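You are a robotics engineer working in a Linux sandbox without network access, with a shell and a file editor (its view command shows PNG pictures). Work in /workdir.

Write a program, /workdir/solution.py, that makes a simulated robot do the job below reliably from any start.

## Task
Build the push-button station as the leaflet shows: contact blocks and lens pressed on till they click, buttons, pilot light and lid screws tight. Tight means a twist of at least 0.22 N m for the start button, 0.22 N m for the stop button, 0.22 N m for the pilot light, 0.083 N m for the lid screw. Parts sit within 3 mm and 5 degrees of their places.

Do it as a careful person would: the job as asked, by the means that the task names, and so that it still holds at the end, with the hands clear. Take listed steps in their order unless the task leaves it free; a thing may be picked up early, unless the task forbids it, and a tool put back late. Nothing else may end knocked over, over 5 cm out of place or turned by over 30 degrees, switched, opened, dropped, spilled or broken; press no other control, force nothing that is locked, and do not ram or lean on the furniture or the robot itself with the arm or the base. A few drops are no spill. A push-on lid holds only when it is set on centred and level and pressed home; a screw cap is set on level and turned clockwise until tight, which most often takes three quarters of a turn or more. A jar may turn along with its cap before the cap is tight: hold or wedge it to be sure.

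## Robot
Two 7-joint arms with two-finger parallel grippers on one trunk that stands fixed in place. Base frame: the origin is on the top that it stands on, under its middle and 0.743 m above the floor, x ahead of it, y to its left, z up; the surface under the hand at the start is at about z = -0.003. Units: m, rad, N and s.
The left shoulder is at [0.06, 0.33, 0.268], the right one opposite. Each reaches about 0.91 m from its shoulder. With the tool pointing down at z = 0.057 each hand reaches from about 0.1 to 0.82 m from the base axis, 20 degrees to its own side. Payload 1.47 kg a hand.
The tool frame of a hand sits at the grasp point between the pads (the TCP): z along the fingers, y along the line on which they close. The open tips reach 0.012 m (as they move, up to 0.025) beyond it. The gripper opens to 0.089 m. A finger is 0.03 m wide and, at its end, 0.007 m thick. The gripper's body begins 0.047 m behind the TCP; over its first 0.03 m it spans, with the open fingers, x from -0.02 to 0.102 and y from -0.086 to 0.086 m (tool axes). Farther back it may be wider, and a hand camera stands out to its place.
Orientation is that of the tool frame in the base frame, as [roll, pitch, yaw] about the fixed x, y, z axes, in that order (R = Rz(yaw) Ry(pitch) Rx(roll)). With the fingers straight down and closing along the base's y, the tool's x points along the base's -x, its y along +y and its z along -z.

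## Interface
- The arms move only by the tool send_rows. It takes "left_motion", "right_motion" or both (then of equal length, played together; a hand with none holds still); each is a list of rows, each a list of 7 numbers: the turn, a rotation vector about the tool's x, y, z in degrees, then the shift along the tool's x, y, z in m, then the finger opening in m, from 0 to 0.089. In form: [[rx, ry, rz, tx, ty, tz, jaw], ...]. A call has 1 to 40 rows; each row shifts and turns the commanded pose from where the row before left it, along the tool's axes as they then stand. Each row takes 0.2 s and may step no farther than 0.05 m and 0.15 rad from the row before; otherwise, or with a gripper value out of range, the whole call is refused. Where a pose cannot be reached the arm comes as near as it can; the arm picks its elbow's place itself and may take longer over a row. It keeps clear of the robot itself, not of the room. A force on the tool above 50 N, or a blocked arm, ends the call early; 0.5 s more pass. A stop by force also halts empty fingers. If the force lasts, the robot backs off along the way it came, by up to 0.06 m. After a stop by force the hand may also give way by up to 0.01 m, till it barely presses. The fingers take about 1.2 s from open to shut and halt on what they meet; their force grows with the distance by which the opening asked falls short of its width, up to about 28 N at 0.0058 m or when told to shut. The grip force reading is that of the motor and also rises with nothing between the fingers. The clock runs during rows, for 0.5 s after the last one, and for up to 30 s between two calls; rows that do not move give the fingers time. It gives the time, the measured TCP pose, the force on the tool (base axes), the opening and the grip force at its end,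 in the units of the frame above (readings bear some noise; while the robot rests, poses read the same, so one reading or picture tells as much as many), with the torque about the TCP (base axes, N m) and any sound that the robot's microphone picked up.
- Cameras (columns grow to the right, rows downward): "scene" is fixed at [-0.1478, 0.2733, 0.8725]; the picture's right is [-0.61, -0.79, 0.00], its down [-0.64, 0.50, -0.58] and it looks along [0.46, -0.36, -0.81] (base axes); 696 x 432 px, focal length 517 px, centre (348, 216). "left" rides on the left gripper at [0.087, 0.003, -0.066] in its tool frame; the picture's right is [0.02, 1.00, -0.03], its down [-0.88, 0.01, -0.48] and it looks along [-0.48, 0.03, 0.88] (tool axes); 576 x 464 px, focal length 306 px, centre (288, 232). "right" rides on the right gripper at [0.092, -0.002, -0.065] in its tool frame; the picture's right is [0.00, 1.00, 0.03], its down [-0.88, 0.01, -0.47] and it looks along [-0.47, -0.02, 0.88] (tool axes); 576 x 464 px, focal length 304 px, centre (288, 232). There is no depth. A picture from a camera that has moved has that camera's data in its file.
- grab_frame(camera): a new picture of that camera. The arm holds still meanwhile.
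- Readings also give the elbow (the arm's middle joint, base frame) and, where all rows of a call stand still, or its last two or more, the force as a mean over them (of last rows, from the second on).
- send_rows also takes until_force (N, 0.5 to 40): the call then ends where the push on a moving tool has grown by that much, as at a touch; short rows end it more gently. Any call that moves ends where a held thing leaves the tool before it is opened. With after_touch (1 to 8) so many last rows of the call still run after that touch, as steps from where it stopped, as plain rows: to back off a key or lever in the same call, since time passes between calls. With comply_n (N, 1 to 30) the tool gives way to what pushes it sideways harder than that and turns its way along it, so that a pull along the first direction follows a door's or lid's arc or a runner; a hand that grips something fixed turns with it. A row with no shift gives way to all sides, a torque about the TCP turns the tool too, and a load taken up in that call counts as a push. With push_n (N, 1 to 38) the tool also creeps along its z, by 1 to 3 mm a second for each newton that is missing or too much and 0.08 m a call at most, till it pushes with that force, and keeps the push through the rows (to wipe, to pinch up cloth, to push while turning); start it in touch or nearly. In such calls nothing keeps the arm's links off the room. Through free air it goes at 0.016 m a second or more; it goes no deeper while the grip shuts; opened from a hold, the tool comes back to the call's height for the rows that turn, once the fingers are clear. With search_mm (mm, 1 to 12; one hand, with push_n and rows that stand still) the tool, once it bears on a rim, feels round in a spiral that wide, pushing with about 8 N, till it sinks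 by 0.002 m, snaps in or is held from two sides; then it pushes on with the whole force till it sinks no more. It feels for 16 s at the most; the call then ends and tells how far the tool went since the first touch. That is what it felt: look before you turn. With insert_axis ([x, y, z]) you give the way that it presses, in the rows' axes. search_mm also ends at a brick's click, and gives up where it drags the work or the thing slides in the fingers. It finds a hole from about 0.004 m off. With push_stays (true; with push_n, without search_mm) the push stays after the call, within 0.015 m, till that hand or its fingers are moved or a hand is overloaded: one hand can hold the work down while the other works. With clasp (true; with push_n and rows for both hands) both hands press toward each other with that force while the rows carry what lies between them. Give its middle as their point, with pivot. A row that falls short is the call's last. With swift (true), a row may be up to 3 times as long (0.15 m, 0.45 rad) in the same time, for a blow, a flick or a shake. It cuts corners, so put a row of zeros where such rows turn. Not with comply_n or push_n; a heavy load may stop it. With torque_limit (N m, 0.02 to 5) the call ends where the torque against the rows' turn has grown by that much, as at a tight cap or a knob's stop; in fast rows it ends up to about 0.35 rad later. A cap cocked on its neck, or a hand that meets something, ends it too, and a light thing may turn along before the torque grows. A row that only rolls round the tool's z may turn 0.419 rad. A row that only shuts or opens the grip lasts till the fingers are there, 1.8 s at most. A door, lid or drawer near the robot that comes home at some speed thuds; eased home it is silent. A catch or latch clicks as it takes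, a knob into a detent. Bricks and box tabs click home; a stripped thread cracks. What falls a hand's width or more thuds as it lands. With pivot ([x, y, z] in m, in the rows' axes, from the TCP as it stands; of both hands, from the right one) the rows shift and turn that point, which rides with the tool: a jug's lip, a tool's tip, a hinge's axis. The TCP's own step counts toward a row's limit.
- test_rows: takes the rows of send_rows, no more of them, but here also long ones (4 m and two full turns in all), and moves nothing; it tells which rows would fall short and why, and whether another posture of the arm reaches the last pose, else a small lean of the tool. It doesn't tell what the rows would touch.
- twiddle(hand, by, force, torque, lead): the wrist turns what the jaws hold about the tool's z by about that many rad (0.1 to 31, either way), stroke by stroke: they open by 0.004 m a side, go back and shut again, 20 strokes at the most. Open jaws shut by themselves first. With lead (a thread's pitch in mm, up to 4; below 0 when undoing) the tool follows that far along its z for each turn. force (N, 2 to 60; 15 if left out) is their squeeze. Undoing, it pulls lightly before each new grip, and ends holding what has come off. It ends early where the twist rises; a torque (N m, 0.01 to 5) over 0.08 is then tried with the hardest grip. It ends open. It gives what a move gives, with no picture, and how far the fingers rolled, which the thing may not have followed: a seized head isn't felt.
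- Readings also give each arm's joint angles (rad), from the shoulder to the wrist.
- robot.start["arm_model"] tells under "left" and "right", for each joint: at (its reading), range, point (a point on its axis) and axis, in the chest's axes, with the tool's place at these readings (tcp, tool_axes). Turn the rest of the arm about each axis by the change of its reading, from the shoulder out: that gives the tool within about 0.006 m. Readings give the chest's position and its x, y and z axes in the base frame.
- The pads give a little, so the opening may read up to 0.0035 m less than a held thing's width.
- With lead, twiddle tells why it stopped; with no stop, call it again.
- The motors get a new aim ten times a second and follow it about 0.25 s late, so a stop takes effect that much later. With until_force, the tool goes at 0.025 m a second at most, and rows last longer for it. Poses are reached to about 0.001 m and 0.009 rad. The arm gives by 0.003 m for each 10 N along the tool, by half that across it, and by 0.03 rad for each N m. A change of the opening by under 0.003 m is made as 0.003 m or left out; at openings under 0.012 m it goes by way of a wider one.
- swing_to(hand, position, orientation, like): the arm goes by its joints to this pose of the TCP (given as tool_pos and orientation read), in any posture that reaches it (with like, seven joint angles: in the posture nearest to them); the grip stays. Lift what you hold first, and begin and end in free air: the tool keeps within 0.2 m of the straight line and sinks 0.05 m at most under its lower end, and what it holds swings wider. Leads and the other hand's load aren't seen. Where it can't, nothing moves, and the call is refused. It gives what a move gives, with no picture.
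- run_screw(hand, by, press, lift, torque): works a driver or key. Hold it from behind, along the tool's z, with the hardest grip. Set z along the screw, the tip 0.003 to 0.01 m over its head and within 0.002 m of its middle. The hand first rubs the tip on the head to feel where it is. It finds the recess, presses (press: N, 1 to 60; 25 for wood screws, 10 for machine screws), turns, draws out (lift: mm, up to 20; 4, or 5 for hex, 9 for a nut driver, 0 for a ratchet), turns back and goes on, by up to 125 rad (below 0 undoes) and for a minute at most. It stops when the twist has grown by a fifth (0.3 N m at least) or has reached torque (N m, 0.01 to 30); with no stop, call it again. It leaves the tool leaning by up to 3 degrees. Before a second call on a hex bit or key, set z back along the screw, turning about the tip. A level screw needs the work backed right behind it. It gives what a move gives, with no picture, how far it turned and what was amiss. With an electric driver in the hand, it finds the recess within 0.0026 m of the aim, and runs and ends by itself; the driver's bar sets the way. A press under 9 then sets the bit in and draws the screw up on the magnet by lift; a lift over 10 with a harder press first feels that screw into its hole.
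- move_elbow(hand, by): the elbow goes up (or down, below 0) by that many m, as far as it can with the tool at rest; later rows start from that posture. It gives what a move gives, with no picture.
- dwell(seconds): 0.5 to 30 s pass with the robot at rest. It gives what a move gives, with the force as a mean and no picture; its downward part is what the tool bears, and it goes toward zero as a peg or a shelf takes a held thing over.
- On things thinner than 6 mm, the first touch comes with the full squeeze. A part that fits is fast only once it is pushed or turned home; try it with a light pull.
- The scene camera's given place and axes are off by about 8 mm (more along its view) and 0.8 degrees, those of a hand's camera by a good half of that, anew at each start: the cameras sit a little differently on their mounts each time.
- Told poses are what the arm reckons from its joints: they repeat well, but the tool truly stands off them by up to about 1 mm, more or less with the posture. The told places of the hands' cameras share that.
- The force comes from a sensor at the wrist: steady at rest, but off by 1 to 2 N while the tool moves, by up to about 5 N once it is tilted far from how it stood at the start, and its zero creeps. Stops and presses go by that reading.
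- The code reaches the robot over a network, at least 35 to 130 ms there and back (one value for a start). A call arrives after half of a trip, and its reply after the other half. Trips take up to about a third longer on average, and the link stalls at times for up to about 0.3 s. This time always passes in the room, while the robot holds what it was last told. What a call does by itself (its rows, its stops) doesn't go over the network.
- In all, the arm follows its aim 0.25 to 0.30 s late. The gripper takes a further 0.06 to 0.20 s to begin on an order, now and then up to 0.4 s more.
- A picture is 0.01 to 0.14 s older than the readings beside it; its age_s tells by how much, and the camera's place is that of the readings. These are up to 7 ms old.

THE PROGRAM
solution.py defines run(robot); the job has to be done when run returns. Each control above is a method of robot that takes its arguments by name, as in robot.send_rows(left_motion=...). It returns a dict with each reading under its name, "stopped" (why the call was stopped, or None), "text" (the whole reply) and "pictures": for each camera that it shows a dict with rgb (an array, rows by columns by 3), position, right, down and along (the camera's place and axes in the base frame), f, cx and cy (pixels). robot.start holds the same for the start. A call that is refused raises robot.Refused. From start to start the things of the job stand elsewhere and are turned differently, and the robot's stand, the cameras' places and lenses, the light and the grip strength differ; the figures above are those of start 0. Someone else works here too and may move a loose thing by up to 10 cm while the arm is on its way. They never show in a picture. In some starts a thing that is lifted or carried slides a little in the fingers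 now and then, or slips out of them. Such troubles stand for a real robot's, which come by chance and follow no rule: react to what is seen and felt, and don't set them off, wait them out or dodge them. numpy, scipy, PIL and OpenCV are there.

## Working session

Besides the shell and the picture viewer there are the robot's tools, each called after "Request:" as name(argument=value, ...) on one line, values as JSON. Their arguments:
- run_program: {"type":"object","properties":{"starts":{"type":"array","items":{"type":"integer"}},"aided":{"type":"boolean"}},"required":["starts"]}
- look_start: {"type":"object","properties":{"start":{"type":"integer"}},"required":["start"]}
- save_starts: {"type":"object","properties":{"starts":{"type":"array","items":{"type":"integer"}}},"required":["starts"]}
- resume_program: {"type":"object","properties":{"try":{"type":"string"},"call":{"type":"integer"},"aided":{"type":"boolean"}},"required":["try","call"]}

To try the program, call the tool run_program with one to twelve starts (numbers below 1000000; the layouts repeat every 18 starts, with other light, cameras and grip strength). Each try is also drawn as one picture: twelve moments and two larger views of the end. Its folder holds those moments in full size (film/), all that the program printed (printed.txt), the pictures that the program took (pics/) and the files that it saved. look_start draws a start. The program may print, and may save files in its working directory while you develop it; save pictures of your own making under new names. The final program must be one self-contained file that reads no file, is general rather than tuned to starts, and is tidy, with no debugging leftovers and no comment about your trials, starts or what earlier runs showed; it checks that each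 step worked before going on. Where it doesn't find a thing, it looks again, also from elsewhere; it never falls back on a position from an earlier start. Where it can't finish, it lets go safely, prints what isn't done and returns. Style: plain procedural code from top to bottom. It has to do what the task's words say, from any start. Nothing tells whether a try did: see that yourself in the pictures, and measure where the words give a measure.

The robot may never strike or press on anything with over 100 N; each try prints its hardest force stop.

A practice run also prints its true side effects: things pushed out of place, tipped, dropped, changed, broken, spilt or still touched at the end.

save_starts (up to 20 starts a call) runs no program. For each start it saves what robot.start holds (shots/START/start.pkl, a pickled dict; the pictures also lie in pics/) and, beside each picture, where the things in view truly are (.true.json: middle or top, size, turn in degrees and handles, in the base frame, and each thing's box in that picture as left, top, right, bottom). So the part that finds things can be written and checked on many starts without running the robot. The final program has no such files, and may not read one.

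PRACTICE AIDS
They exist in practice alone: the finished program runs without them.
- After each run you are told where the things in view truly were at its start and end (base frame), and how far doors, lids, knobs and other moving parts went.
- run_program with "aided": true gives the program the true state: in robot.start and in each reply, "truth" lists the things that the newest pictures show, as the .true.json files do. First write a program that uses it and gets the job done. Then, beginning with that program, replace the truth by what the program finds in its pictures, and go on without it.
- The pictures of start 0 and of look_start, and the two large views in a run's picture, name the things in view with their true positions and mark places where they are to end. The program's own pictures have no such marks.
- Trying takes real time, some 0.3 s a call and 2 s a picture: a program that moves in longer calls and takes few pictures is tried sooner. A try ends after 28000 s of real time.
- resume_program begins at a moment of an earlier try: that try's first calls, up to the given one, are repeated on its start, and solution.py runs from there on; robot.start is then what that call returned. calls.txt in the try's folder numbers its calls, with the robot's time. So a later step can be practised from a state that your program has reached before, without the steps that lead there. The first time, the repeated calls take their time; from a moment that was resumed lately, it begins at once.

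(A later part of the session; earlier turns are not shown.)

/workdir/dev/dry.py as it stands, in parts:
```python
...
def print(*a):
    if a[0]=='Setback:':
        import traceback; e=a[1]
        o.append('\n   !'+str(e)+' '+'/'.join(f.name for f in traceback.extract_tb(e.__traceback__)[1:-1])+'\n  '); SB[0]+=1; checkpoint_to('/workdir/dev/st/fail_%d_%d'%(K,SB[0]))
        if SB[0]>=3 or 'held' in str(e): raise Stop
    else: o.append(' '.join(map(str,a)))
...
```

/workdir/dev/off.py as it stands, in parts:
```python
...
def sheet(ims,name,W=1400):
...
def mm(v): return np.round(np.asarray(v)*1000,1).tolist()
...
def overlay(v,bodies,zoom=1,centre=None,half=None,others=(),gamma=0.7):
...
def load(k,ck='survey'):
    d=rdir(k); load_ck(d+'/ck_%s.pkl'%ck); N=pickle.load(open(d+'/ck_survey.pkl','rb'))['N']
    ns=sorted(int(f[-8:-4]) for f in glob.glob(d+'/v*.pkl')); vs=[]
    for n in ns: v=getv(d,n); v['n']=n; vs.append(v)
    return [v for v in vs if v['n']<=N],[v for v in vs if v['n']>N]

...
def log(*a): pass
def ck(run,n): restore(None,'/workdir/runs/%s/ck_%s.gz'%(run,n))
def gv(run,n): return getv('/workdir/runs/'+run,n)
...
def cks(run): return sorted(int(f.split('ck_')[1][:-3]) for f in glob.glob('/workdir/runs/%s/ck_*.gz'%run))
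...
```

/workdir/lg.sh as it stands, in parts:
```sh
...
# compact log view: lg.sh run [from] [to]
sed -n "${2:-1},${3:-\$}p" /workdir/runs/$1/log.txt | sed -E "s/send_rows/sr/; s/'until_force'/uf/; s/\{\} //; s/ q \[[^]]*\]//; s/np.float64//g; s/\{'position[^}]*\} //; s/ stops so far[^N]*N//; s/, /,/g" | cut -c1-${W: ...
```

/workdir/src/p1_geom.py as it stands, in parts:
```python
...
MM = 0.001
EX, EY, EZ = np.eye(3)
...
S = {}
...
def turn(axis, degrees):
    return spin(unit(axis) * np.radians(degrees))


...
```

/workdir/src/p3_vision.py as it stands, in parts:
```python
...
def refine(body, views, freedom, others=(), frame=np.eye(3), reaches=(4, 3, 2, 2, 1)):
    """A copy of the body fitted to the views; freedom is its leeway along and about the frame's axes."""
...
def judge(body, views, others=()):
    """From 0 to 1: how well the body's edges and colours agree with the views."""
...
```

View /workdir/v/a.png

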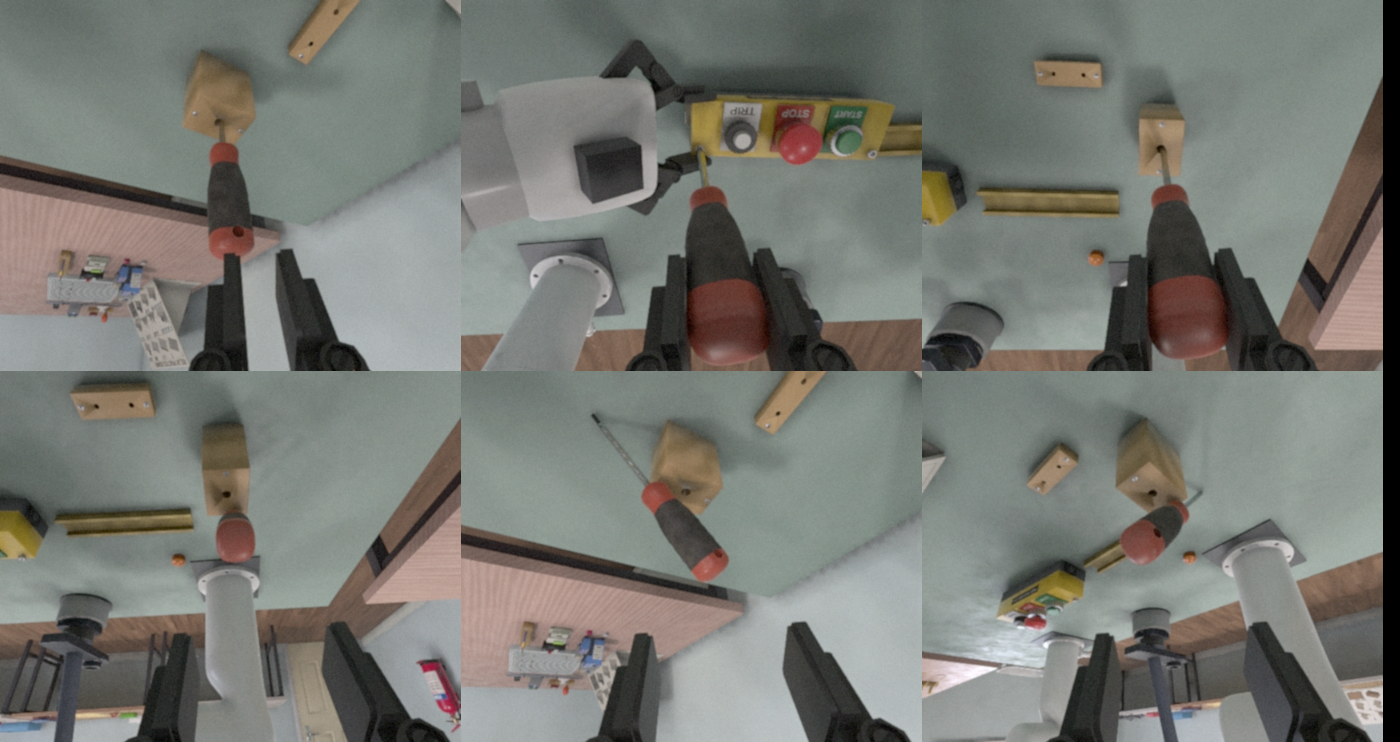

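```bash
cd /workdir && export OMP_NUM_THREADS=1 OPENBLAS_NUM_THREADS=1; grep -h -m1 -B1 "inhand driver" runs/04[67]*/log.txt | grep inhand | cut -c18-80 | tr '\n' ';'; cat > dev/w10.py <<'E'
exec(open('/workdir/dev/off.py').read())
ims=[]
for r,n,c in (('047_start51',1124,1181),('047_start51',1186,1181),('047_start41',None,None)):
    if n is None:
        L=open('runs/%s/log.txt'%r).read().split('\n'); i=[i for i,l in enumerate(L) if 'inhand driver' in l][0]; n=int(L[i-1].split()[0]); c=cks(r)[-1]
    ck(r,c); v=gv(r,n); p,R=pickle.load(open('runs/%s/v%04d.pkl'%(r,n),'rb'))[2]; d=S['driver']; out=[]
    for drop in range(-12,45,4):
        for piv in (-8,-4,0,4,8):
            A=R@turn(EY,piv)@turn(EY,180); b={**d,'R':A,'t':p-A[:,2]*(0.141*S['scale']+0.0245+drop*MM)}
            f=refine(b,[v],(3*MM,1.5*MM,3*MM,.02,.1,.005),(),R,(6,4,3,2,2,1)); out.append((round(judge(f,[v]),2),mm((f['t']-p)@R),round(np.degrees(np.arcsin(f['R'][:,2]@R[:,0])),1),f))
    out.sort(key=lambda x:-x[0]); print('\n',r,n,[o[:3] for o in out[:12:2]]); ims.append(cv2.resize(overlay(v,[out[0][3]],2)[200:,350:900],None,fx=.8,fy=.8))
sheet(ims,'a')
E
python3 dev/w10.py | sed 's/np.float64//g'
```

```text
r [-0.3, -0.5, -1.1] [0.2, -0.1, 0.1] 0.72;r [0.9, -0.4, -0.5] [0.2, -0.2, 0.1] 0.81;r [-0.3, 0.4, 0.4] [-0.0, 0.1, -0.0] 0.76;r [-0.4, 0.1, 0.2] [0.5, -0.3, 0.3] 0.75;r [0.2, -0.0, 1.0] [0.1, 0.7, 0.0] 0.7;r [0.6, -0.2, -1.0] [-0.0, -0.6, -0.0] 0.62;r [-0.6, 0.1, -0.2] [0.1, 0.0, 0.0] 0.69;r [-1.1, 0.3, 1.0] [0.0, 0.1, -0.0] 0.56;r [-0.2, 0.6, 2.0] [-0.1, 1.1, -0.0] 0.62;r [1.0, -0.3, -0.6] [0.2, 0.1, 0.1] 0.7;r [0.1, 0.1, -0.0] [-0.1, -1.0, -0.1] 0.68;r [-0.9, 0.2, 0.6] [-0.1, 0.0, -0.1] 0.66;r [0.3, -0.1, 0.5] [0.3, 0.3, 0.2] 0.68;r [-0.8, -0.3, 10.5] [0.2, 0.6, 0.1] 0.17;r [0.5, 0.4, -0.3] [-0.1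, -0.2, -0.1] 0.68;r [-0.2, -0.0, 0.3] [0.1, 0.4, 0.0] 0.74;
 047_start51 1124 [((0.57), [-1.1, -0.4, 195.6], (-0.2)), ((0.51), [-3.4, -0.2, 198.1], (0.3)), ((0.45), [1.4, -0.5, 191.0], (-0.4)), ((0.45), [-9.9, 0.1, 201.7], (2.3)), ((0.38), [5.3, -0.9, 195.0], (-1.8)), ((0.37), [-1.3, -0.3, 202.6], (-0.5))]

 047_start51 1186 [((0.61), [-1.0, 0.9, 197.8], (-0.3)), ((0.51), [0.4, 0.8, 194.5], (-0.2)), ((0.47), [-11.4, 1.7, 204.7], (2.9)), ((0.4), [-14.6, 2.0, 208.4], (3.9)), ((0.38), [-2.6, 1.1, 203.0], (0.0)), ((0.36), [6.9, 0.3, 194.9], (-2.9))]

 047_start41 1111 [((0.59), [0.2, 0.8, 156.6], (0.1)), ((0.5), [-3.2, 0.8, 156.5], (1.6)), ((0.43), [-8.2, 0.8, 160.1], (2.8)), ((0.38), [1.3, 0.6, 151.8], (0.7)), ((0.36), [-17.9, 0.9, 157.0], (7.8)), ((0.33), [-21.0, 0.7, 163.3], (7.4))]
```

View /workdir/v/a.png

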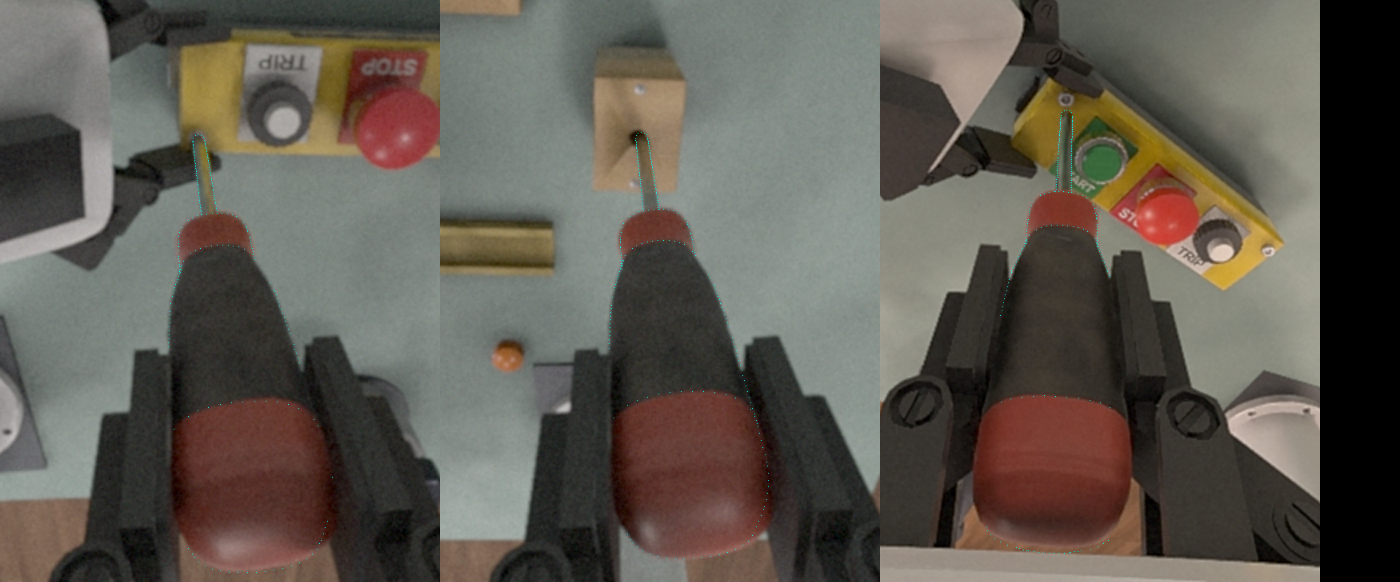

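```bash
cd /workdir
grep -n -E "limit at|take white|take red|^!!" runs/047_start50/log.txt | sed -E 's/ T \[[^]]*\]//; s/the force on the tool passed its//; s/\(the readings.*//' | cut -c1-260 | sed -n 3,22p; n=$(grep -n '^323 ' runs/047_start50/log.txt | cut -d: -f1); sed -n "$((n-5)),$((n+16))p" runs/047_start50/log.txt | sed -E "s/ T \[[^]]*\]//; s/\{'position[^}]*\}//" | cut -c1-230
```

```text
265:   # take red block 5.46 right [356.8, -30.8, 1.9] grip [-23.6, 0.0, 31.7] w 36.5 lean 26 64 to [502.0, -528.0, -3.5]
288:   # take red block 2.01 right [501.8, -529.1, 15.3] grip [0.0, 0.0, 48.5] w 36.5 lean 0 0 to 0
322:   # take red block 5.33 left [31.0, 226.4, 2.6] grip [-28.4, -0.5, 29.1] w 38.6 lean 31 31 to [342.2, 353.7, 2.3]
325:!! Setback: the left arm did not get through
330:   # take red block 5.5 left [31.0, 226.4, 0.9] grip [-23.6, 28.2, 16.8] w 33.7 lean 31 31 to [353.7, 377.8, 0.6]
354:   # take red block 8.32 left [360.2, 360.0, 0.4] grip [-19.1, 0.0, 16.8] w 36.5 lean 0 0 to [410.0, 4.9, 0.6]
376:   # take red block 6.43 left [409.9, -13.9, 0.6] grip [-23.6, 0.0, 27.2] w 36.5 lean 26 64 to [410.0, -14.0, -5.2]
398:   # take red block 1.91 left [410.1, -14.4, 13.6] grip [0.0, 0.0, 48.5] w 36.5 lean 0 0 to 180
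432:   # take white block 8.18 left [292.1, 115.9, 0.7] grip [-23.8, 0.0, 29.3] w 36.5 lean 34 56 to [494.0, 238.0, -5.2]
448:!! Setback: the left arm did not get through
465:   # take white block 5.2 left [405.9, 356.1, 0.5] grip [-23.8, 0.0, 29.3] w 36.5 lean 34 56 to [410.0, -14.0, -5.2]
466:!! Setback: the left arm did not get through
552:   # take white block 8.38 left [405.9, 356.1, 2.2] grip [-23.8, 0.0, 29.3] w 36.5 lean 34 56 to [410.0, -14.0, -3.5]
556:!! Setback: the left arm did not get through
561:   # take white block 9.87 left [405.9, 356.1, 0.5] grip [-19.1, 0.0, 16.8] w 36.5 lean 0 0 to [410.0, 4.9, 0.6]
562:!! Setback: the left arm did not get through
567:   # take white block 2.15 right [405.9, 356.1, 0.5] grip [-21.8, -0.6, 16.2] w 49.6 lean 22 22 to [389.4, 346.9, 0.6]
573:401 925.0/1615 send_rows r 10 {} [442.0, 308.4, 153.8] F [-2.3, -2.4, 0.5] w 0.0176 g 0.1 q [0.98, 0.73, 0.09, 1.39, -0.28, 0.57, 0.64] stopped in row 10 (left hand):  limit at 72 N 
574:!! Setback: the right arm did not get through
581:   # take white block 2.55 left [405.9, 356.1, 0.5] grip [-24.6, 21.0, 16.8] w 33.7 lean 0 0 to [476.4, 334.9, 0.6]
320 707.9/1254 send_rows l 5 {} [287.5, 126.3, 244.2] F [-0.2, -0.6, -1.2] w 0.0364 g 27.4 q [1.84, -0.94, -0.66, 2.58, 2.31, -0.88, 0.56]
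- swing_to REFUSED it found no way there; nothing moved [530.6, 118.4, 411.1] [0.77, -0.45, -0.33, 2.36, 1.62, 0.28, -0.84]
321 709.9/1256 swing_to l 0  [448.0, 111.9, 360.0] F [0.1, -0.2, -1.6] w 0.0364 g 27.7 q [1.31, -0.7, -0.5, 2.48, 1.94, -0.3, -0.12]
- swing_to REFUSED it found no way there; nothing moved [530.6, 118.4, 411.1] [0.77, -0.45, -0.33, 2.36, 1.62, 0.28, -0.84]
322 713.9/1261 send_rows l 20 {} [482.6, 226.6, 272.2] F [0.0, -0.3, -1.2] w 0.0364 g 28.5 q [2.28, -2.02, -0.71, 1.95, 1.93, -1.46, -3.06] left hand out of reach, approached as far as the arm can: row 16 (row 16: joint 2, 7 at it
323 714.8/1262 send_rows l 7 {} [482.4, 226.3, 271.3] F [0.0, -0.3, -1.3] w 0.0364 g 28.2 q [2.27, -2.02, -0.71, 1.95, 1.93, -1.46, -3.06] left hand out of reach, approached as far as the arm can: row 1 (row 1: joint 2, 7 at its e
!! Setback: the left arm did not get through
CHECKPOINT 323
== install white block cpu 235
324 716.5/1264 send_rows l 5 {} [482.0, 226.2, 321.8] F [-0.2, -0.2, -1.3] w 0.0364 g 27.7 q [2.25, -1.84, -0.73, 1.86, 2.06, -1.4, -3.05]
- swing_to REFUSED it found no way there; nothing moved [533.4, 394.1, 653.5] [1.68, -1.3, -0.55, 1.91, 1.53, -0.72, -2.3]
- swing_to REFUSED it found no way there; nothing moved [555.2, 329.7, 472.9] [1.97, -1.57, -0.64, 1.88, 1.8, -1.06, -2.67]
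325 721.4/1272 send_rows l 14 {} [416.1, 357.1, 85.0] F [-1.0, -0.7, 0.4] w 0.0364 g 27.5 q [2.47, -1.18, -2.01, 1.56, 2.36, -1.65, -2.52]
326 722.2/1273 send_rows l 1 {} [415.1, 355.8, 63.8] F [-0.9, -0.8, 0.4] w 0.0364 g 28.2 q [2.47, -1.23, -2.02, 1.55, 2.33, -1.63, -2.51]
327 snap left 1274
   # inhand white block [-0.0, -0.0, -0.0] [0.1, 0.4, -0.0] 0.17
328 724.7/1277 send_rows l 4 {'until_force': 7.0} [415.3, 355.3, 27.3] F [-0.7, -0.4, 0.2] w 0.0364 g 28.1 q [2.49, -1.3, -2.05, 1.53, 2.27, -1.59, -2.5]
329 726.7/1279 send_rows l 8 {'until_force': 4.0} [416.0, 356.1, 24.4] F [-0.7, -0.4, 0.6] w 0.0364 g 27.8 q [2.5, -1.3, -2.07, 1.52, 2.28, -1.58, -2.52] stopped in row 7 (left hand): TOUCH
330 728.0/1280 send_rows l 1 {} [416.0, 356.0, 24.3] F [-0.9, -0.5, 0.2] w 0.0457 g 0.0 q [2.5, -1.3, -2.07, 1.52, 2.28, -1.58, -2.52]
331 729.2/1281 send_rows l 3 {} [416.3, 355.4, 84.7] F [-0.4, -0.5, 0.4] w 0.0457 g 0.1 q [2.48, -1.18, -2.02, 1.55, 2.37, -1.65, -2.52]
332 snap left 1281
   # refit white block [-0.4, -0.1, -0.1] -0.1 0.48
```

```bash
cd /workdir; ls; ls src dev; wc -l src/*; cat mk.sh
```

```text
dev
dry.sh
lg.sh
lq.sh
mk.sh
mon.sh
old
pics
runs
sb.sh
shots
solution.py
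src
start0
v
dev:
a.out
b.out
c1.pkl
c1.py
c2.pkl
c2.py
c3.pkl
c3.py
c4.py
c5.py
c6.py
c7.py
canda.pkl
candb.pkl
diag.py
dry.py
e1.py
e2.py
e3.py
e4.py
e5.py
e6.py
e7.py
e8.py
e9.py
full.py
hooks0.py
hooks_log.py
hooks_task.py
kin0.py
lib0.py
m0.pkl
m0b.pkl
mont.py
near.pkl
noblocks.py
o1.py
o2.py
o3.py
o4.py
o5.py
o6.py
o7.py
o8.py
off.py
only.py
p1_geom.py
p3_vision.py
s0.pkl
s1.pkl
s11.pkl
s2.pkl
s3.pkl
s7.pkl
screws.pkl
st
stat.py
sub.py
sv.py
t1.py
t10.py
t11.py
t12.py
t13.py
t14.py
t15.py
t16.py
t17.py
t18.py
t19.py
t2.py
t20.py
t21.py
t22.py
t23.out
t23.py
t24.out
t24.py
t3.py
t30.py
t31.py
t32.py
t33.py
t34.py
t35.py
t36.py
t4.py
t40.py
t5.py
t6.py
t60.py
t61.py
t62.py
t63.py
t64.py
t65.py
t66.py
t67.py
t68.py
t7.py
t8.py
t9.py
tm.py
tp.py
u1.py
u2.py
u3.py
u4.py
u5.py
u6.py
vis_dev.py
vw.py
w1.py
w10.py
w2.py
w3.py
w4.py
w5.py
w6.py
w7.py
w8.py
w9.py
wr.py
x.py

src:
p1_geom.py
p2_parts.py
p3_vision.py
p4_motion.py
p5_survey.py
p6_handle.py
p7_task.py
   223 src/p1_geom.py
   109 src/p2_parts.py
   269 src/p3_vision.py
   365 src/p4_motion.py
   518 src/p5_survey.py
   394 src/p6_handle.py
   599 src/p7_task.py
  2477 total
#!/bin/bash
cd /workdir; cat src/p[1-9]*.py dev/hooks_log.py dev/hooks_task.py "$@" > solution.py; python -m pyflakes solution.py 2>/dev/null | head; python -c "import ast;ast.parse(open('solution.py').read())"
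## context 11
grommets: taps instead of search_mm; refit has rivals (tracked for station); lose() replaces forget(); drive = find_recess + quarter_turns. dev/t30.py (station refit), t35.py (small refit)
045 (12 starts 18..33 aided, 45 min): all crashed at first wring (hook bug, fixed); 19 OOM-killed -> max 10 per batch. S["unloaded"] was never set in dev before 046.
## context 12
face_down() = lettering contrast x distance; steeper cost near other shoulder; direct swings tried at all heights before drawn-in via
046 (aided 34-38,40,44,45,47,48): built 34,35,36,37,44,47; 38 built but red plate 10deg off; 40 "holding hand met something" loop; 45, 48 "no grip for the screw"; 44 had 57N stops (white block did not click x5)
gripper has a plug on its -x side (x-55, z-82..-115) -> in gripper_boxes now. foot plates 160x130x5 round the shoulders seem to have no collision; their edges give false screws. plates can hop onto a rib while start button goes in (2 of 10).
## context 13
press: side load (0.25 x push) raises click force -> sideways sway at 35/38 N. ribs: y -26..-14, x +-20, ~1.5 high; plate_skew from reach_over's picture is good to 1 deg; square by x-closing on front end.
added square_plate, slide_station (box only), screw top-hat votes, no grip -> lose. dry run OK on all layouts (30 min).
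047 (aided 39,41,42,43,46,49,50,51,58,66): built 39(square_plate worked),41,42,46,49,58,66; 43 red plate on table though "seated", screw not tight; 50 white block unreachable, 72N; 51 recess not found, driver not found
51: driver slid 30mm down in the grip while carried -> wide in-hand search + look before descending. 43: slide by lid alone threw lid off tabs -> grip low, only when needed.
```

```bash
cd /workdir; cat src/p4_motion.py
```

```text
# ---------------------------------------------------------------- arms: kinematics and room

def load_arms(start):
    chest, axes = np.array(start["chest position"]), np.array(start["chest axes"]).T
    S["arm"] = {}
    for hand in HANDS:
        model = start["arm_model"][hand]
        S["arm"][hand] = {"at": np.array(model["at"]), "range": np.array(model["range"]),
                          "point": np.array(model["point"]) @ axes.T + chest, "axis": unit(model["axis"]) @ axes.T,
                          "tcp": axes @ model["tcp"] + chest, "R": spin(rotvec(axes @ np.array(model["tool_axes"]).T))}


def shoulder(hand):
    return S["arm"][hand]["point"][0]


def from_columns(points):
    """The level distance from the nearest of the shoulders and the mast between them."""
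    return np.min([norm(points[..., :2] - foot[:2]) for foot in (*map(shoulder, HANDS), 0 * EZ)], 0)


def other_hand(hand):
    return HANDS[1 - HANDS.index(hand)]


def forward(hand, q):
    """Tool places, tool axes, joint points and joint axes for an array of postures."""
    arm = S["arm"][hand]
    R, t, points, axes = np.tile(np.eye(3), (len(q), 1, 1)), np.zeros((len(q), 3)), [], []
    for i, (point, axis) in enumerate(zip(arm["point"], arm["axis"])):
        points.append(R @ point + t)
        axes.append(R @ axis)
        R = R @ spin(np.outer(q[:, i] - arm["at"][i], axis))
        t = points[-1] - R @ point
    return R @ arm["tcp"] + t, R @ arm["R"], np.stack(points, 1), np.stack(axes, 1)


def inverse(hand, p, R, q, rounds=30, margin=0.02):
    """Postures with a high elbow for arrays of poses, starting from q, and what they miss by."""
    low, high = S["arm"][hand]["range"].T + [[margin], [-margin]]
    low[5] = 2 * margin
    for k in range(rounds):
        p0, R0, points, axes = forward(hand, q)
        miss = np.c_[p - p0, 0.3 * rotvec(R @ R0.transpose(0, 2, 1))][..., None]
        JT = np.concatenate([np.cross(axes, p0[:, None] - points), 0.3 * axes], 2)
        drift = (-q * [0, 0, 0.3, 0, 0.05, 0, 0] * (k < rounds - 5))[..., None]
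        for _ in range(2):
            J = JT.transpose(0, 2, 1)
            step = (drift + JT @ np.linalg.solve(J @ JT + 1e-4 * np.eye(6), miss - J @ drift))[..., 0]
            JT = JT * ~((q <= low) & (step < 0) | (q >= high) & (step > 0))[..., None]
        q = np.clip(q + step / np.maximum(1, np.abs(step).max(1, keepdims=True) / 0.5), low, high)
    return q, norm(miss[..., 0])


def strain(hand, q):
    """A cost that grows as postures near a joint's stop, a stretched arm or a straight wrist."""
    low, high = S["arm"][hand]["range"].T
    slack = np.minimum(q - low, high - q)
    return (np.sum(np.maximum(0.45 - slack, 0) ** 2, 1) * 12 + np.abs(q[:, 2]) + 0.25 * np.abs(q[:, 4])
            + 0.08 * np.abs(q[:, 6]) + 4 * np.maximum(0.9 - q[:, 3], 0) + 3 * np.maximum(0.45 - q[:, 5], 0)
            + np.maximum(-0.9 - q[:, 1], 0) + np.maximum(np.abs(q[:, 4]) - 1.3, 0))


def postures(hand, poses):
    """The easiest posture for each pose and its cost, which is infinite out of reach."""
    p, R = (np.array([pose[k] for pose in poses]) for k in (0, 1))
    wrist = p - 0.25 * R[:, :, 2] - shoulder(hand)
    swivel = np.arctan2(wrist[:, 1], wrist[:, 0]) * np.sign(S["arm"][hand]["axis"][0][2])
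    seeds = np.repeat([[0, 0, 0, 2, 0, 1.2, roll] for roll in (-2.0, 0.0, 2.0)], len(p), axis=0)
    seeds[:, 0] = np.tile(swivel, 3)
    q, miss = inverse(hand, np.tile(p, (3, 1)), np.tile(R, (3, 1, 1)), seeds, margin=0.08)
    cost = (strain(hand, q) + (miss > 0.5 * MM) * (100 + 1000 * miss)).reshape(3, -1)
    return q.reshape(3, -1, 7)[cost.argmin(0), np.arange(len(p))], np.where(cost.min(0) < 100, cost.min(0), np.inf)


def gripper_boxes(jaw):
    """Low and high corners of the boxes that hold one half of the gripper, in tool axes."""
    w, t = jaw / MM / 2, pad_tip(jaw) / MM
    return np.array([[(-15.7, w, -47), (15.7, w + 7, t + 1)], [(-7.5, w, -47), (7.5, w + 14, t - 14)],
                     [(-19, w, -47), (19, w + 28, t - 38)], [(-20, 0, -80), (20, max(w + 42, 60), -47)],
                     [(20, 0, -140), (102, 24, -47)], [(-40, 0, -150), (40, 60, -77)],
                     [(-56, 0, -117), (-20, 16, -81)], [(-46, 0, -290), (46, 46, -150)]]) * MM


def lowest(boxes, up):
    """The least height of the gripper's boxes over the tool point, for an upward way in tool axes."""
    ups = np.array([up, up * [1, -1, 1]])[:, None]
    return np.minimum(boxes[:, 0] * ups, boxes[:, 1] * ups).sum(-1).min()


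def over_table(p, R, jaw):
    return p[2] - S["table"] + lowest(gripper_boxes(jaw)[2:], R[2])


def clearance(p, R, jaw, cloud):
    """The gripper's distance from the cloud and the wall; the table counts for all but the fingers."""
    boxes, (normal, distance) = gripper_boxes(jaw), S["wall"]
    least = min(over_table(p, R, jaw), distance - p @ normal + lowest(boxes, -normal @ R) - 0.05)
    local = (cloud - p) @ R
    local[:, 1] = np.abs(local[:, 1])
    local = local[(local[:, 1] < 0.13) & (np.abs(local[:, 0] - 0.03) < 0.12) & (local[:, 2] < 0.07)]
    for k, (low, high) in enumerate(boxes):
        out = np.maximum(low - local, local - high)
        gap = norm(np.maximum(out, 0)).min(initial=0.04)
        least = min(least, gap if k < 3 else gap - 4 * MM)
    return min(least, 0.036)


def spine(hand, q):
    """Points along the arm: six from the wrist to the elbow, then the upper arm, the hand and its camera."""
    p, R, points = (value[0] for value in forward(hand, q[None])[:3])
    return np.vstack([np.linspace(points[5], points[3], 6), np.linspace(points[2], points[1], 5),
                      p + np.array([(0, 0, -0.24), (0, 0, -0.17), (0, 0, -0.1), (0.06, 0, -0.1)]) @ R.T])


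def arm_clearance(points, cloud):
    """The distance of the arm along these points from the table, the wall and the cloud."""
    forearm = points[:6]
    tall = cloud[cloud[:, 2] > forearm[:, 2].min() - 0.11]
    return min(norm(tall[:, None] - forearm).min(initial=1.0), forearm[:, 2].min() - S["table"],
               S["wall"][1] - (forearm @ S["wall"][0]).max() - 0.03) - 0.06


def self_clearance(hand, points, other=None):
    """Its distance from the mast and from the other arm as it rests."""
    other = S["resting"][other_hand(hand)] if other is None else other
    return min(norm(points[:, :2]).min() - 0.095, norm(other[:, None] - points).min() - 0.135)


def placed(without=()):
    """The parts whose places are known and that are in no hand; what is seated goes with the base."""
    parts = [part for part in S["parts"] if part["t"] is not None and "held" not in part
             and not any(part is other for other in without)]
    return [part for part in parts if not part.get("seated") or parts[0] is S["base"]]


def obstacles(without=(), coarse=False, held=True):
    """Points on the fixtures, on the placed parts and, unless that is to be planned anew, on the hand that holds the station."""
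    cloud = np.vstack([S["fixtures"]] + [to_world(part, part["shape"]["cloud"]) for part in placed(without)]
                      + ([S["brace"]["cloud"]] if held and S["brace"] else []))
    if coarse:
        cell = np.floor(cloud / 0.012).astype(np.int64) @ [1, 1000, 1000000]
        cloud = cloud[np.unique(cell, return_index=True)[1]]
    return cloud


# ---------------------------------------------------------------- arms: moves

def lose(part, how):
    """Gives up the step, as the part is no longer where it was thought to be; the base's old place stays barred meanwhile."""
    part.update(hint=middle(part), t=part["t"] if part is S["base"] else None, seated=False)
    part.pop("held", None)
    raise RuntimeError(f"the {part['kind']} {how}")


def command(control, **arguments):
    """Calls the robot and follows what the hands hold."""
    reply = S["last"] = getattr(S["robot"], control)(**arguments)
    S["heard"] += str(reply.get("heard", ""))
    for part in S["parts"]:
        if "held" in part:
            hold(part["held"], part, *part["in hand"])
            if "left the tool" in str(reply["stopped"]) or reading(part["held"], "width") < part["width"] - 4 * MM:
                lose(part, "slipped out of the fingers")
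    return reply


def hold(hand, part, offset, axes):
    """Notes how the part sits in the hand."""
    p, R = tool(hand)
    part.update({"held": hand, "in hand": (offset, axes), "t": p + R @ offset, "R": R @ axes})


def reading(hand, name):
    return np.array(S["last"][f"{hand}_{name}"], float)


def tool(hand):
    return reading(hand, "tool_pos"), Rotation.from_euler("xyz", reading(hand, "orientation")).as_matrix()


def aim(hand):
    """The pose from which the next row starts: the last one asked, unless the free tool reads otherwise."""
    (p, R), (p0, R0) = tool(hand), S["aim"].get(hand, tool(hand))
    if norm(reading(hand, "force") - S["unloaded"][hand]) > 2.5:
        return p0, R0
    if norm(p - p0) > 1.3 * MM or norm(rotvec(R0.T @ R)) > 0.012:
        return p, R
    return p0 + 0.3 * (p - p0), R0 @ spin(0.3 * rotvec(R0.T @ R))


def send(hand, rows, **options):
    for first in range(0, len(rows), 40):
        motion = [[float(value) for value in row] for row in rows[first:first + 40]]
        reply = command("send_rows", **{f"{hand}_motion": motion}, **options)
        if reply["stopped"] or "push_n" in options:
            S["aim"].pop(hand, None)
        if reply["stopped"]:
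            break
    return reply


def hold_still(hand, rows=1, **options):
    return send(hand, [[0] * 6 + [S["jaw"][hand]]] * rows, **options)


def set_jaw(hand, jaw):
    S["jaw"][hand] = float(np.clip(jaw, 0, OPEN))
    hold_still(hand)
    return float(reading(hand, "width"))


def move(hand, p, R=None, step=0.035, **options):
    """Takes the tool along a straight line."""
    p0, R0 = aim(hand)
    twist = np.zeros(3) if R is None else rotvec(R0.T @ R)
    count = int(np.ceil(max(norm(p - p0) / step, norm(twist) / 0.13, 1)))
    rows = [[*np.degrees(twist / count), *((p - p0) @ R0 @ spin(twist * k / count) / count), S["jaw"][hand]]
            for k in range(count)]
    S["aim"][hand] = p, R0 if R is None else R
    return send(hand, rows, **options)


def line_poses(start, end, gap=0.03):
    twist = rotvec(start[1].T @ end[1])
    shares = np.linspace(0, 1, int(max(norm(end[0] - start[0]) / gap, norm(twist) / 0.25)) + 2)
    return start[0] + np.outer(shares, end[0] - start[0]), start[1] @ spin(np.outer(shares, twist))


def follow(hand, q, start, end):
    """The posture in which a straight move ends, or None where the arm cannot follow it."""
    for p, R in zip(*line_poses(start, end, 0.06)):
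        q, miss = inverse(hand, p[None], R[None], q[None], 8)
        q = q[0]
        if miss[0] > MM:
            return None
    return q


def path_clearance(hand, places, axes, cloud):
    """The least room that the gripper and what it holds have along these poses."""
    least = min(clearance(p, R, max(S["jaw"][hand], 0.04), cloud) for p, R in zip(places, axes))
    for part in S["parts"]:
        if part.get("held") == hand:
            offset, axes_in_hand = part["in hand"]
            points = to_world({**part, "t": offset, "R": axes_in_hand}, part["shape"]["outline"])
            for p, R in zip(places, axes):
                world = points @ R.T + p
                near = cloud[(cloud[:, 2] > world[:, 2].min() - 0.04) & (norm(cloud - p) < 0.2)]
                least = min(least, norm(near[:, None] - world).min(initial=1.0) - 0.008, world[:, 2].min() - S["table"])
    return least


def raised(hand, pose, q, height):
    """The pose lifted to a height: clear of the robot's columns, off the wrist's stop and within the arm's length."""
    p, R, arm = vec(*pose[0][:2], max(pose[0][2], height)), pose[1], S["arm"][hand]
    rise = p[2] - pose[0][2]
    outs = p + np.clip(0.23 - from_columns(p), 0, rise) * np.array([turn(EZ, azimuth)[:, 0] for azimuth in range(-60, 61, 20)])
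    p = outs[np.argmax(from_columns(outs) + 0.3 * outs[:, 0])]
    roll = np.clip(np.clip(q[6], -2.7, 2.7) - q[6], -4 * rise, 4 * rise)
    wrist = p - 0.25 * R[:, 2] - shoulder(hand)
    excess = norm(wrist[:2]) - np.sqrt(max(0.68 ** 2 - wrist[2] ** 2, 0.01))
    return p - unit(wrist * [1, 1, 0]) * np.clip(excess, 0, rise), R @ spin(roll * arm["axis"][6] @ arm["R"])


def is_clear(hand, start, end, cloud):
    """Whether a straight move has room enough, or at least nearly as much as its ends have."""
    places, axes = line_poses(start, end, 0.015)
    ends = path_clearance(hand, places[[0, -1]], axes[[0, -1]], cloud)
    return path_clearance(hand, places, axes, cloud) >= min(0.02, 0.8 * ends - MM, ends)


def swing_clearance(hand, q0, q1, cloud):
    path = q0 + np.outer(np.linspace(0, 1, int(np.abs(q1 - q0).max() / 0.12) + 4), q1 - q0)
    (places, axes), spines = forward(hand, path)[:2], [spine(hand, q) for q in path[::2]]
    return min(path_clearance(hand, places, axes, cloud), places[:, 2].min() - S["table"] - 0.04,
               *(min(arm_clearance(points, cloud), self_clearance(hand, points) + 0.015) for points in spines))


def work_with(hand):
    """Clears the other hand away and takes over the table's height as this hand reckons it."""
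    if S["working"] != hand:
        if not S["brace"]:
            park(S["working"])
        step = S["level"].get(hand, S["table"]) - S["table"]
        for part in placed():
            part["t"] = part["t"] + EZ * step
        S.update(working=hand, table=S["table"] + step)


def travel(hand, p, R):
    """Takes the hand from free air to a pose in free air, over whatever stands between."""
    work_with(hand)
    arrived = fly(hand, p, R)
    if S["brace"] and not arrived:
        S["avoid"].append((S["brace"]["hand"], *S["brace"]["pose"]))
    need(arrived, f"the {hand} arm did not get through")


def park_pose(hand):
    """Out to the hand's side or, where the wall is near, up beside its shoulder."""
    side, (normal, distance) = np.sign(shoulder(hand)[1]), S["wall"]
    room = distance - shoulder(hand) @ normal - 0.19
    azimuth, out = side * 80, vec(0.44, 0, 0.08)
    if room < max(0.25, turn(EZ, azimuth) @ out @ normal):
        azimuth, out = heading(normal) - side * np.degrees(np.arccos(np.clip(room / 0.26, -1, 1))), vec(0.26, 0, 0.2)
    return shoulder(hand) + turn(EZ, azimuth) @ out, pointing_down(azimuth)


def park(hand):
    fly(hand, *park_pose(hand))
    S["resting"] = {side: spine(side, postures(side, [park_pose(side)])[0][0]) for side in HANDS}


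def swing(hand, q, pose=None, splits=3):
    """Goes by the joints to a posture. A wide arc is done in halves, so that the robot does not cut it short."""
    path = np.linspace(reading(hand, "joint angles"), q, 9)
    places, axes = forward(hand, path)[:2]
    chord, pose = np.linspace(places[0], places[-1], 30), pose or (places[-1], axes[-1])
    if not splits or norm(places[:, None] - chord).min(1).max() < 0.12 and places[:, 2].min() > chord[:, 2].min() - 0.035:
        try:
            command("swing_to", hand=hand, position=pose[0].tolist(), like=q.tolist(),
                    orientation=Rotation.from_matrix(pose[1]).as_euler("xyz").tolist())
            S["aim"][hand] = pose
            return not S["last"]["stopped"]
        except S["robot"].Refused:
            splits = min(splits, 1)
    return splits > 0 and swing(hand, path[4], None, splits - 1) and swing(hand, q, pose, splits - 1)


def swing_route(hand, q0, q1, cloud, room, direct):
    """The postures by which the arm gets from one to the other: directly, or drawn in on the way."""
    for share in (1,) if direct else (0.5, 0.7, 0.3):
        via = q0 + share * (q1 - q0)
        if share < 1:
            via[1:6] = -0.45, 0, 2.15, 0, 1.44
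        if swing_clearance(hand, q0, via, cloud) > room and (share == 1 or swing_clearance(hand, via, q1, cloud) > room):
            return [via, q1][share == 1:]
    return []


def goes_straight(hand, pose, q1, cloud):
    """Whether a straight move gets to the pose unhindered, and in about this posture."""
    q = follow(hand, reading(hand, "joint angles"), tool(hand), pose)
    return q is not None and np.abs(q - q1).max() < 0.5 and is_clear(hand, tool(hand), pose, cloud)


def fly(hand, p, R):
    cloud, start, q0 = obstacles(coarse=True), tool(hand), reading(hand, "joint angles")
    q1 = postures(hand, [(p, R)])[0][0]
    if norm(p - start[0]) < 0.15 and norm(rotvec(start[1].T @ R)) < 0.6 and goes_straight(hand, (p, R), q1, cloud):
        return not move(hand, p, R)["stopped"]
    for room, direct, height in itertools.product((0.018, 0.004, 0), (True, False), (0.09, 0.12, 0.15, 0.19, 0.25, 0.32, 0.39)):
        over_start, over_goal = raised(hand, start, q0, S["table"] + height), raised(hand, (p, R), q1, S["table"] + height)
        qa, qb = follow(hand, q0, start, over_start), follow(hand, q1, (p, R), over_goal)
        stages = [] if qb is None else swing_route(hand, q0 if qa is None else qa, qb, cloud, room, direct)
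        if stages and is_clear(hand, start, over_start, cloud) and is_clear(hand, over_goal, (p, R), cloud):
            if norm(over_start[0] - start[0]) > 5 * MM and move(hand, *over_start)["stopped"]:
                return False
            if not all(swing(hand, q, over_goal if q is stages[-1] else None) for q in stages):
                if S["last"]["stopped"] or not goes_straight(hand, over_goal, qb, cloud) or move(hand, *over_goal)["stopped"]:
                    return False
            return (norm(over_goal[0] - p) < 2 * MM or not move(hand, p, R)["stopped"]) and norm(tool(hand)[0] - p) < 0.01
    return False
```

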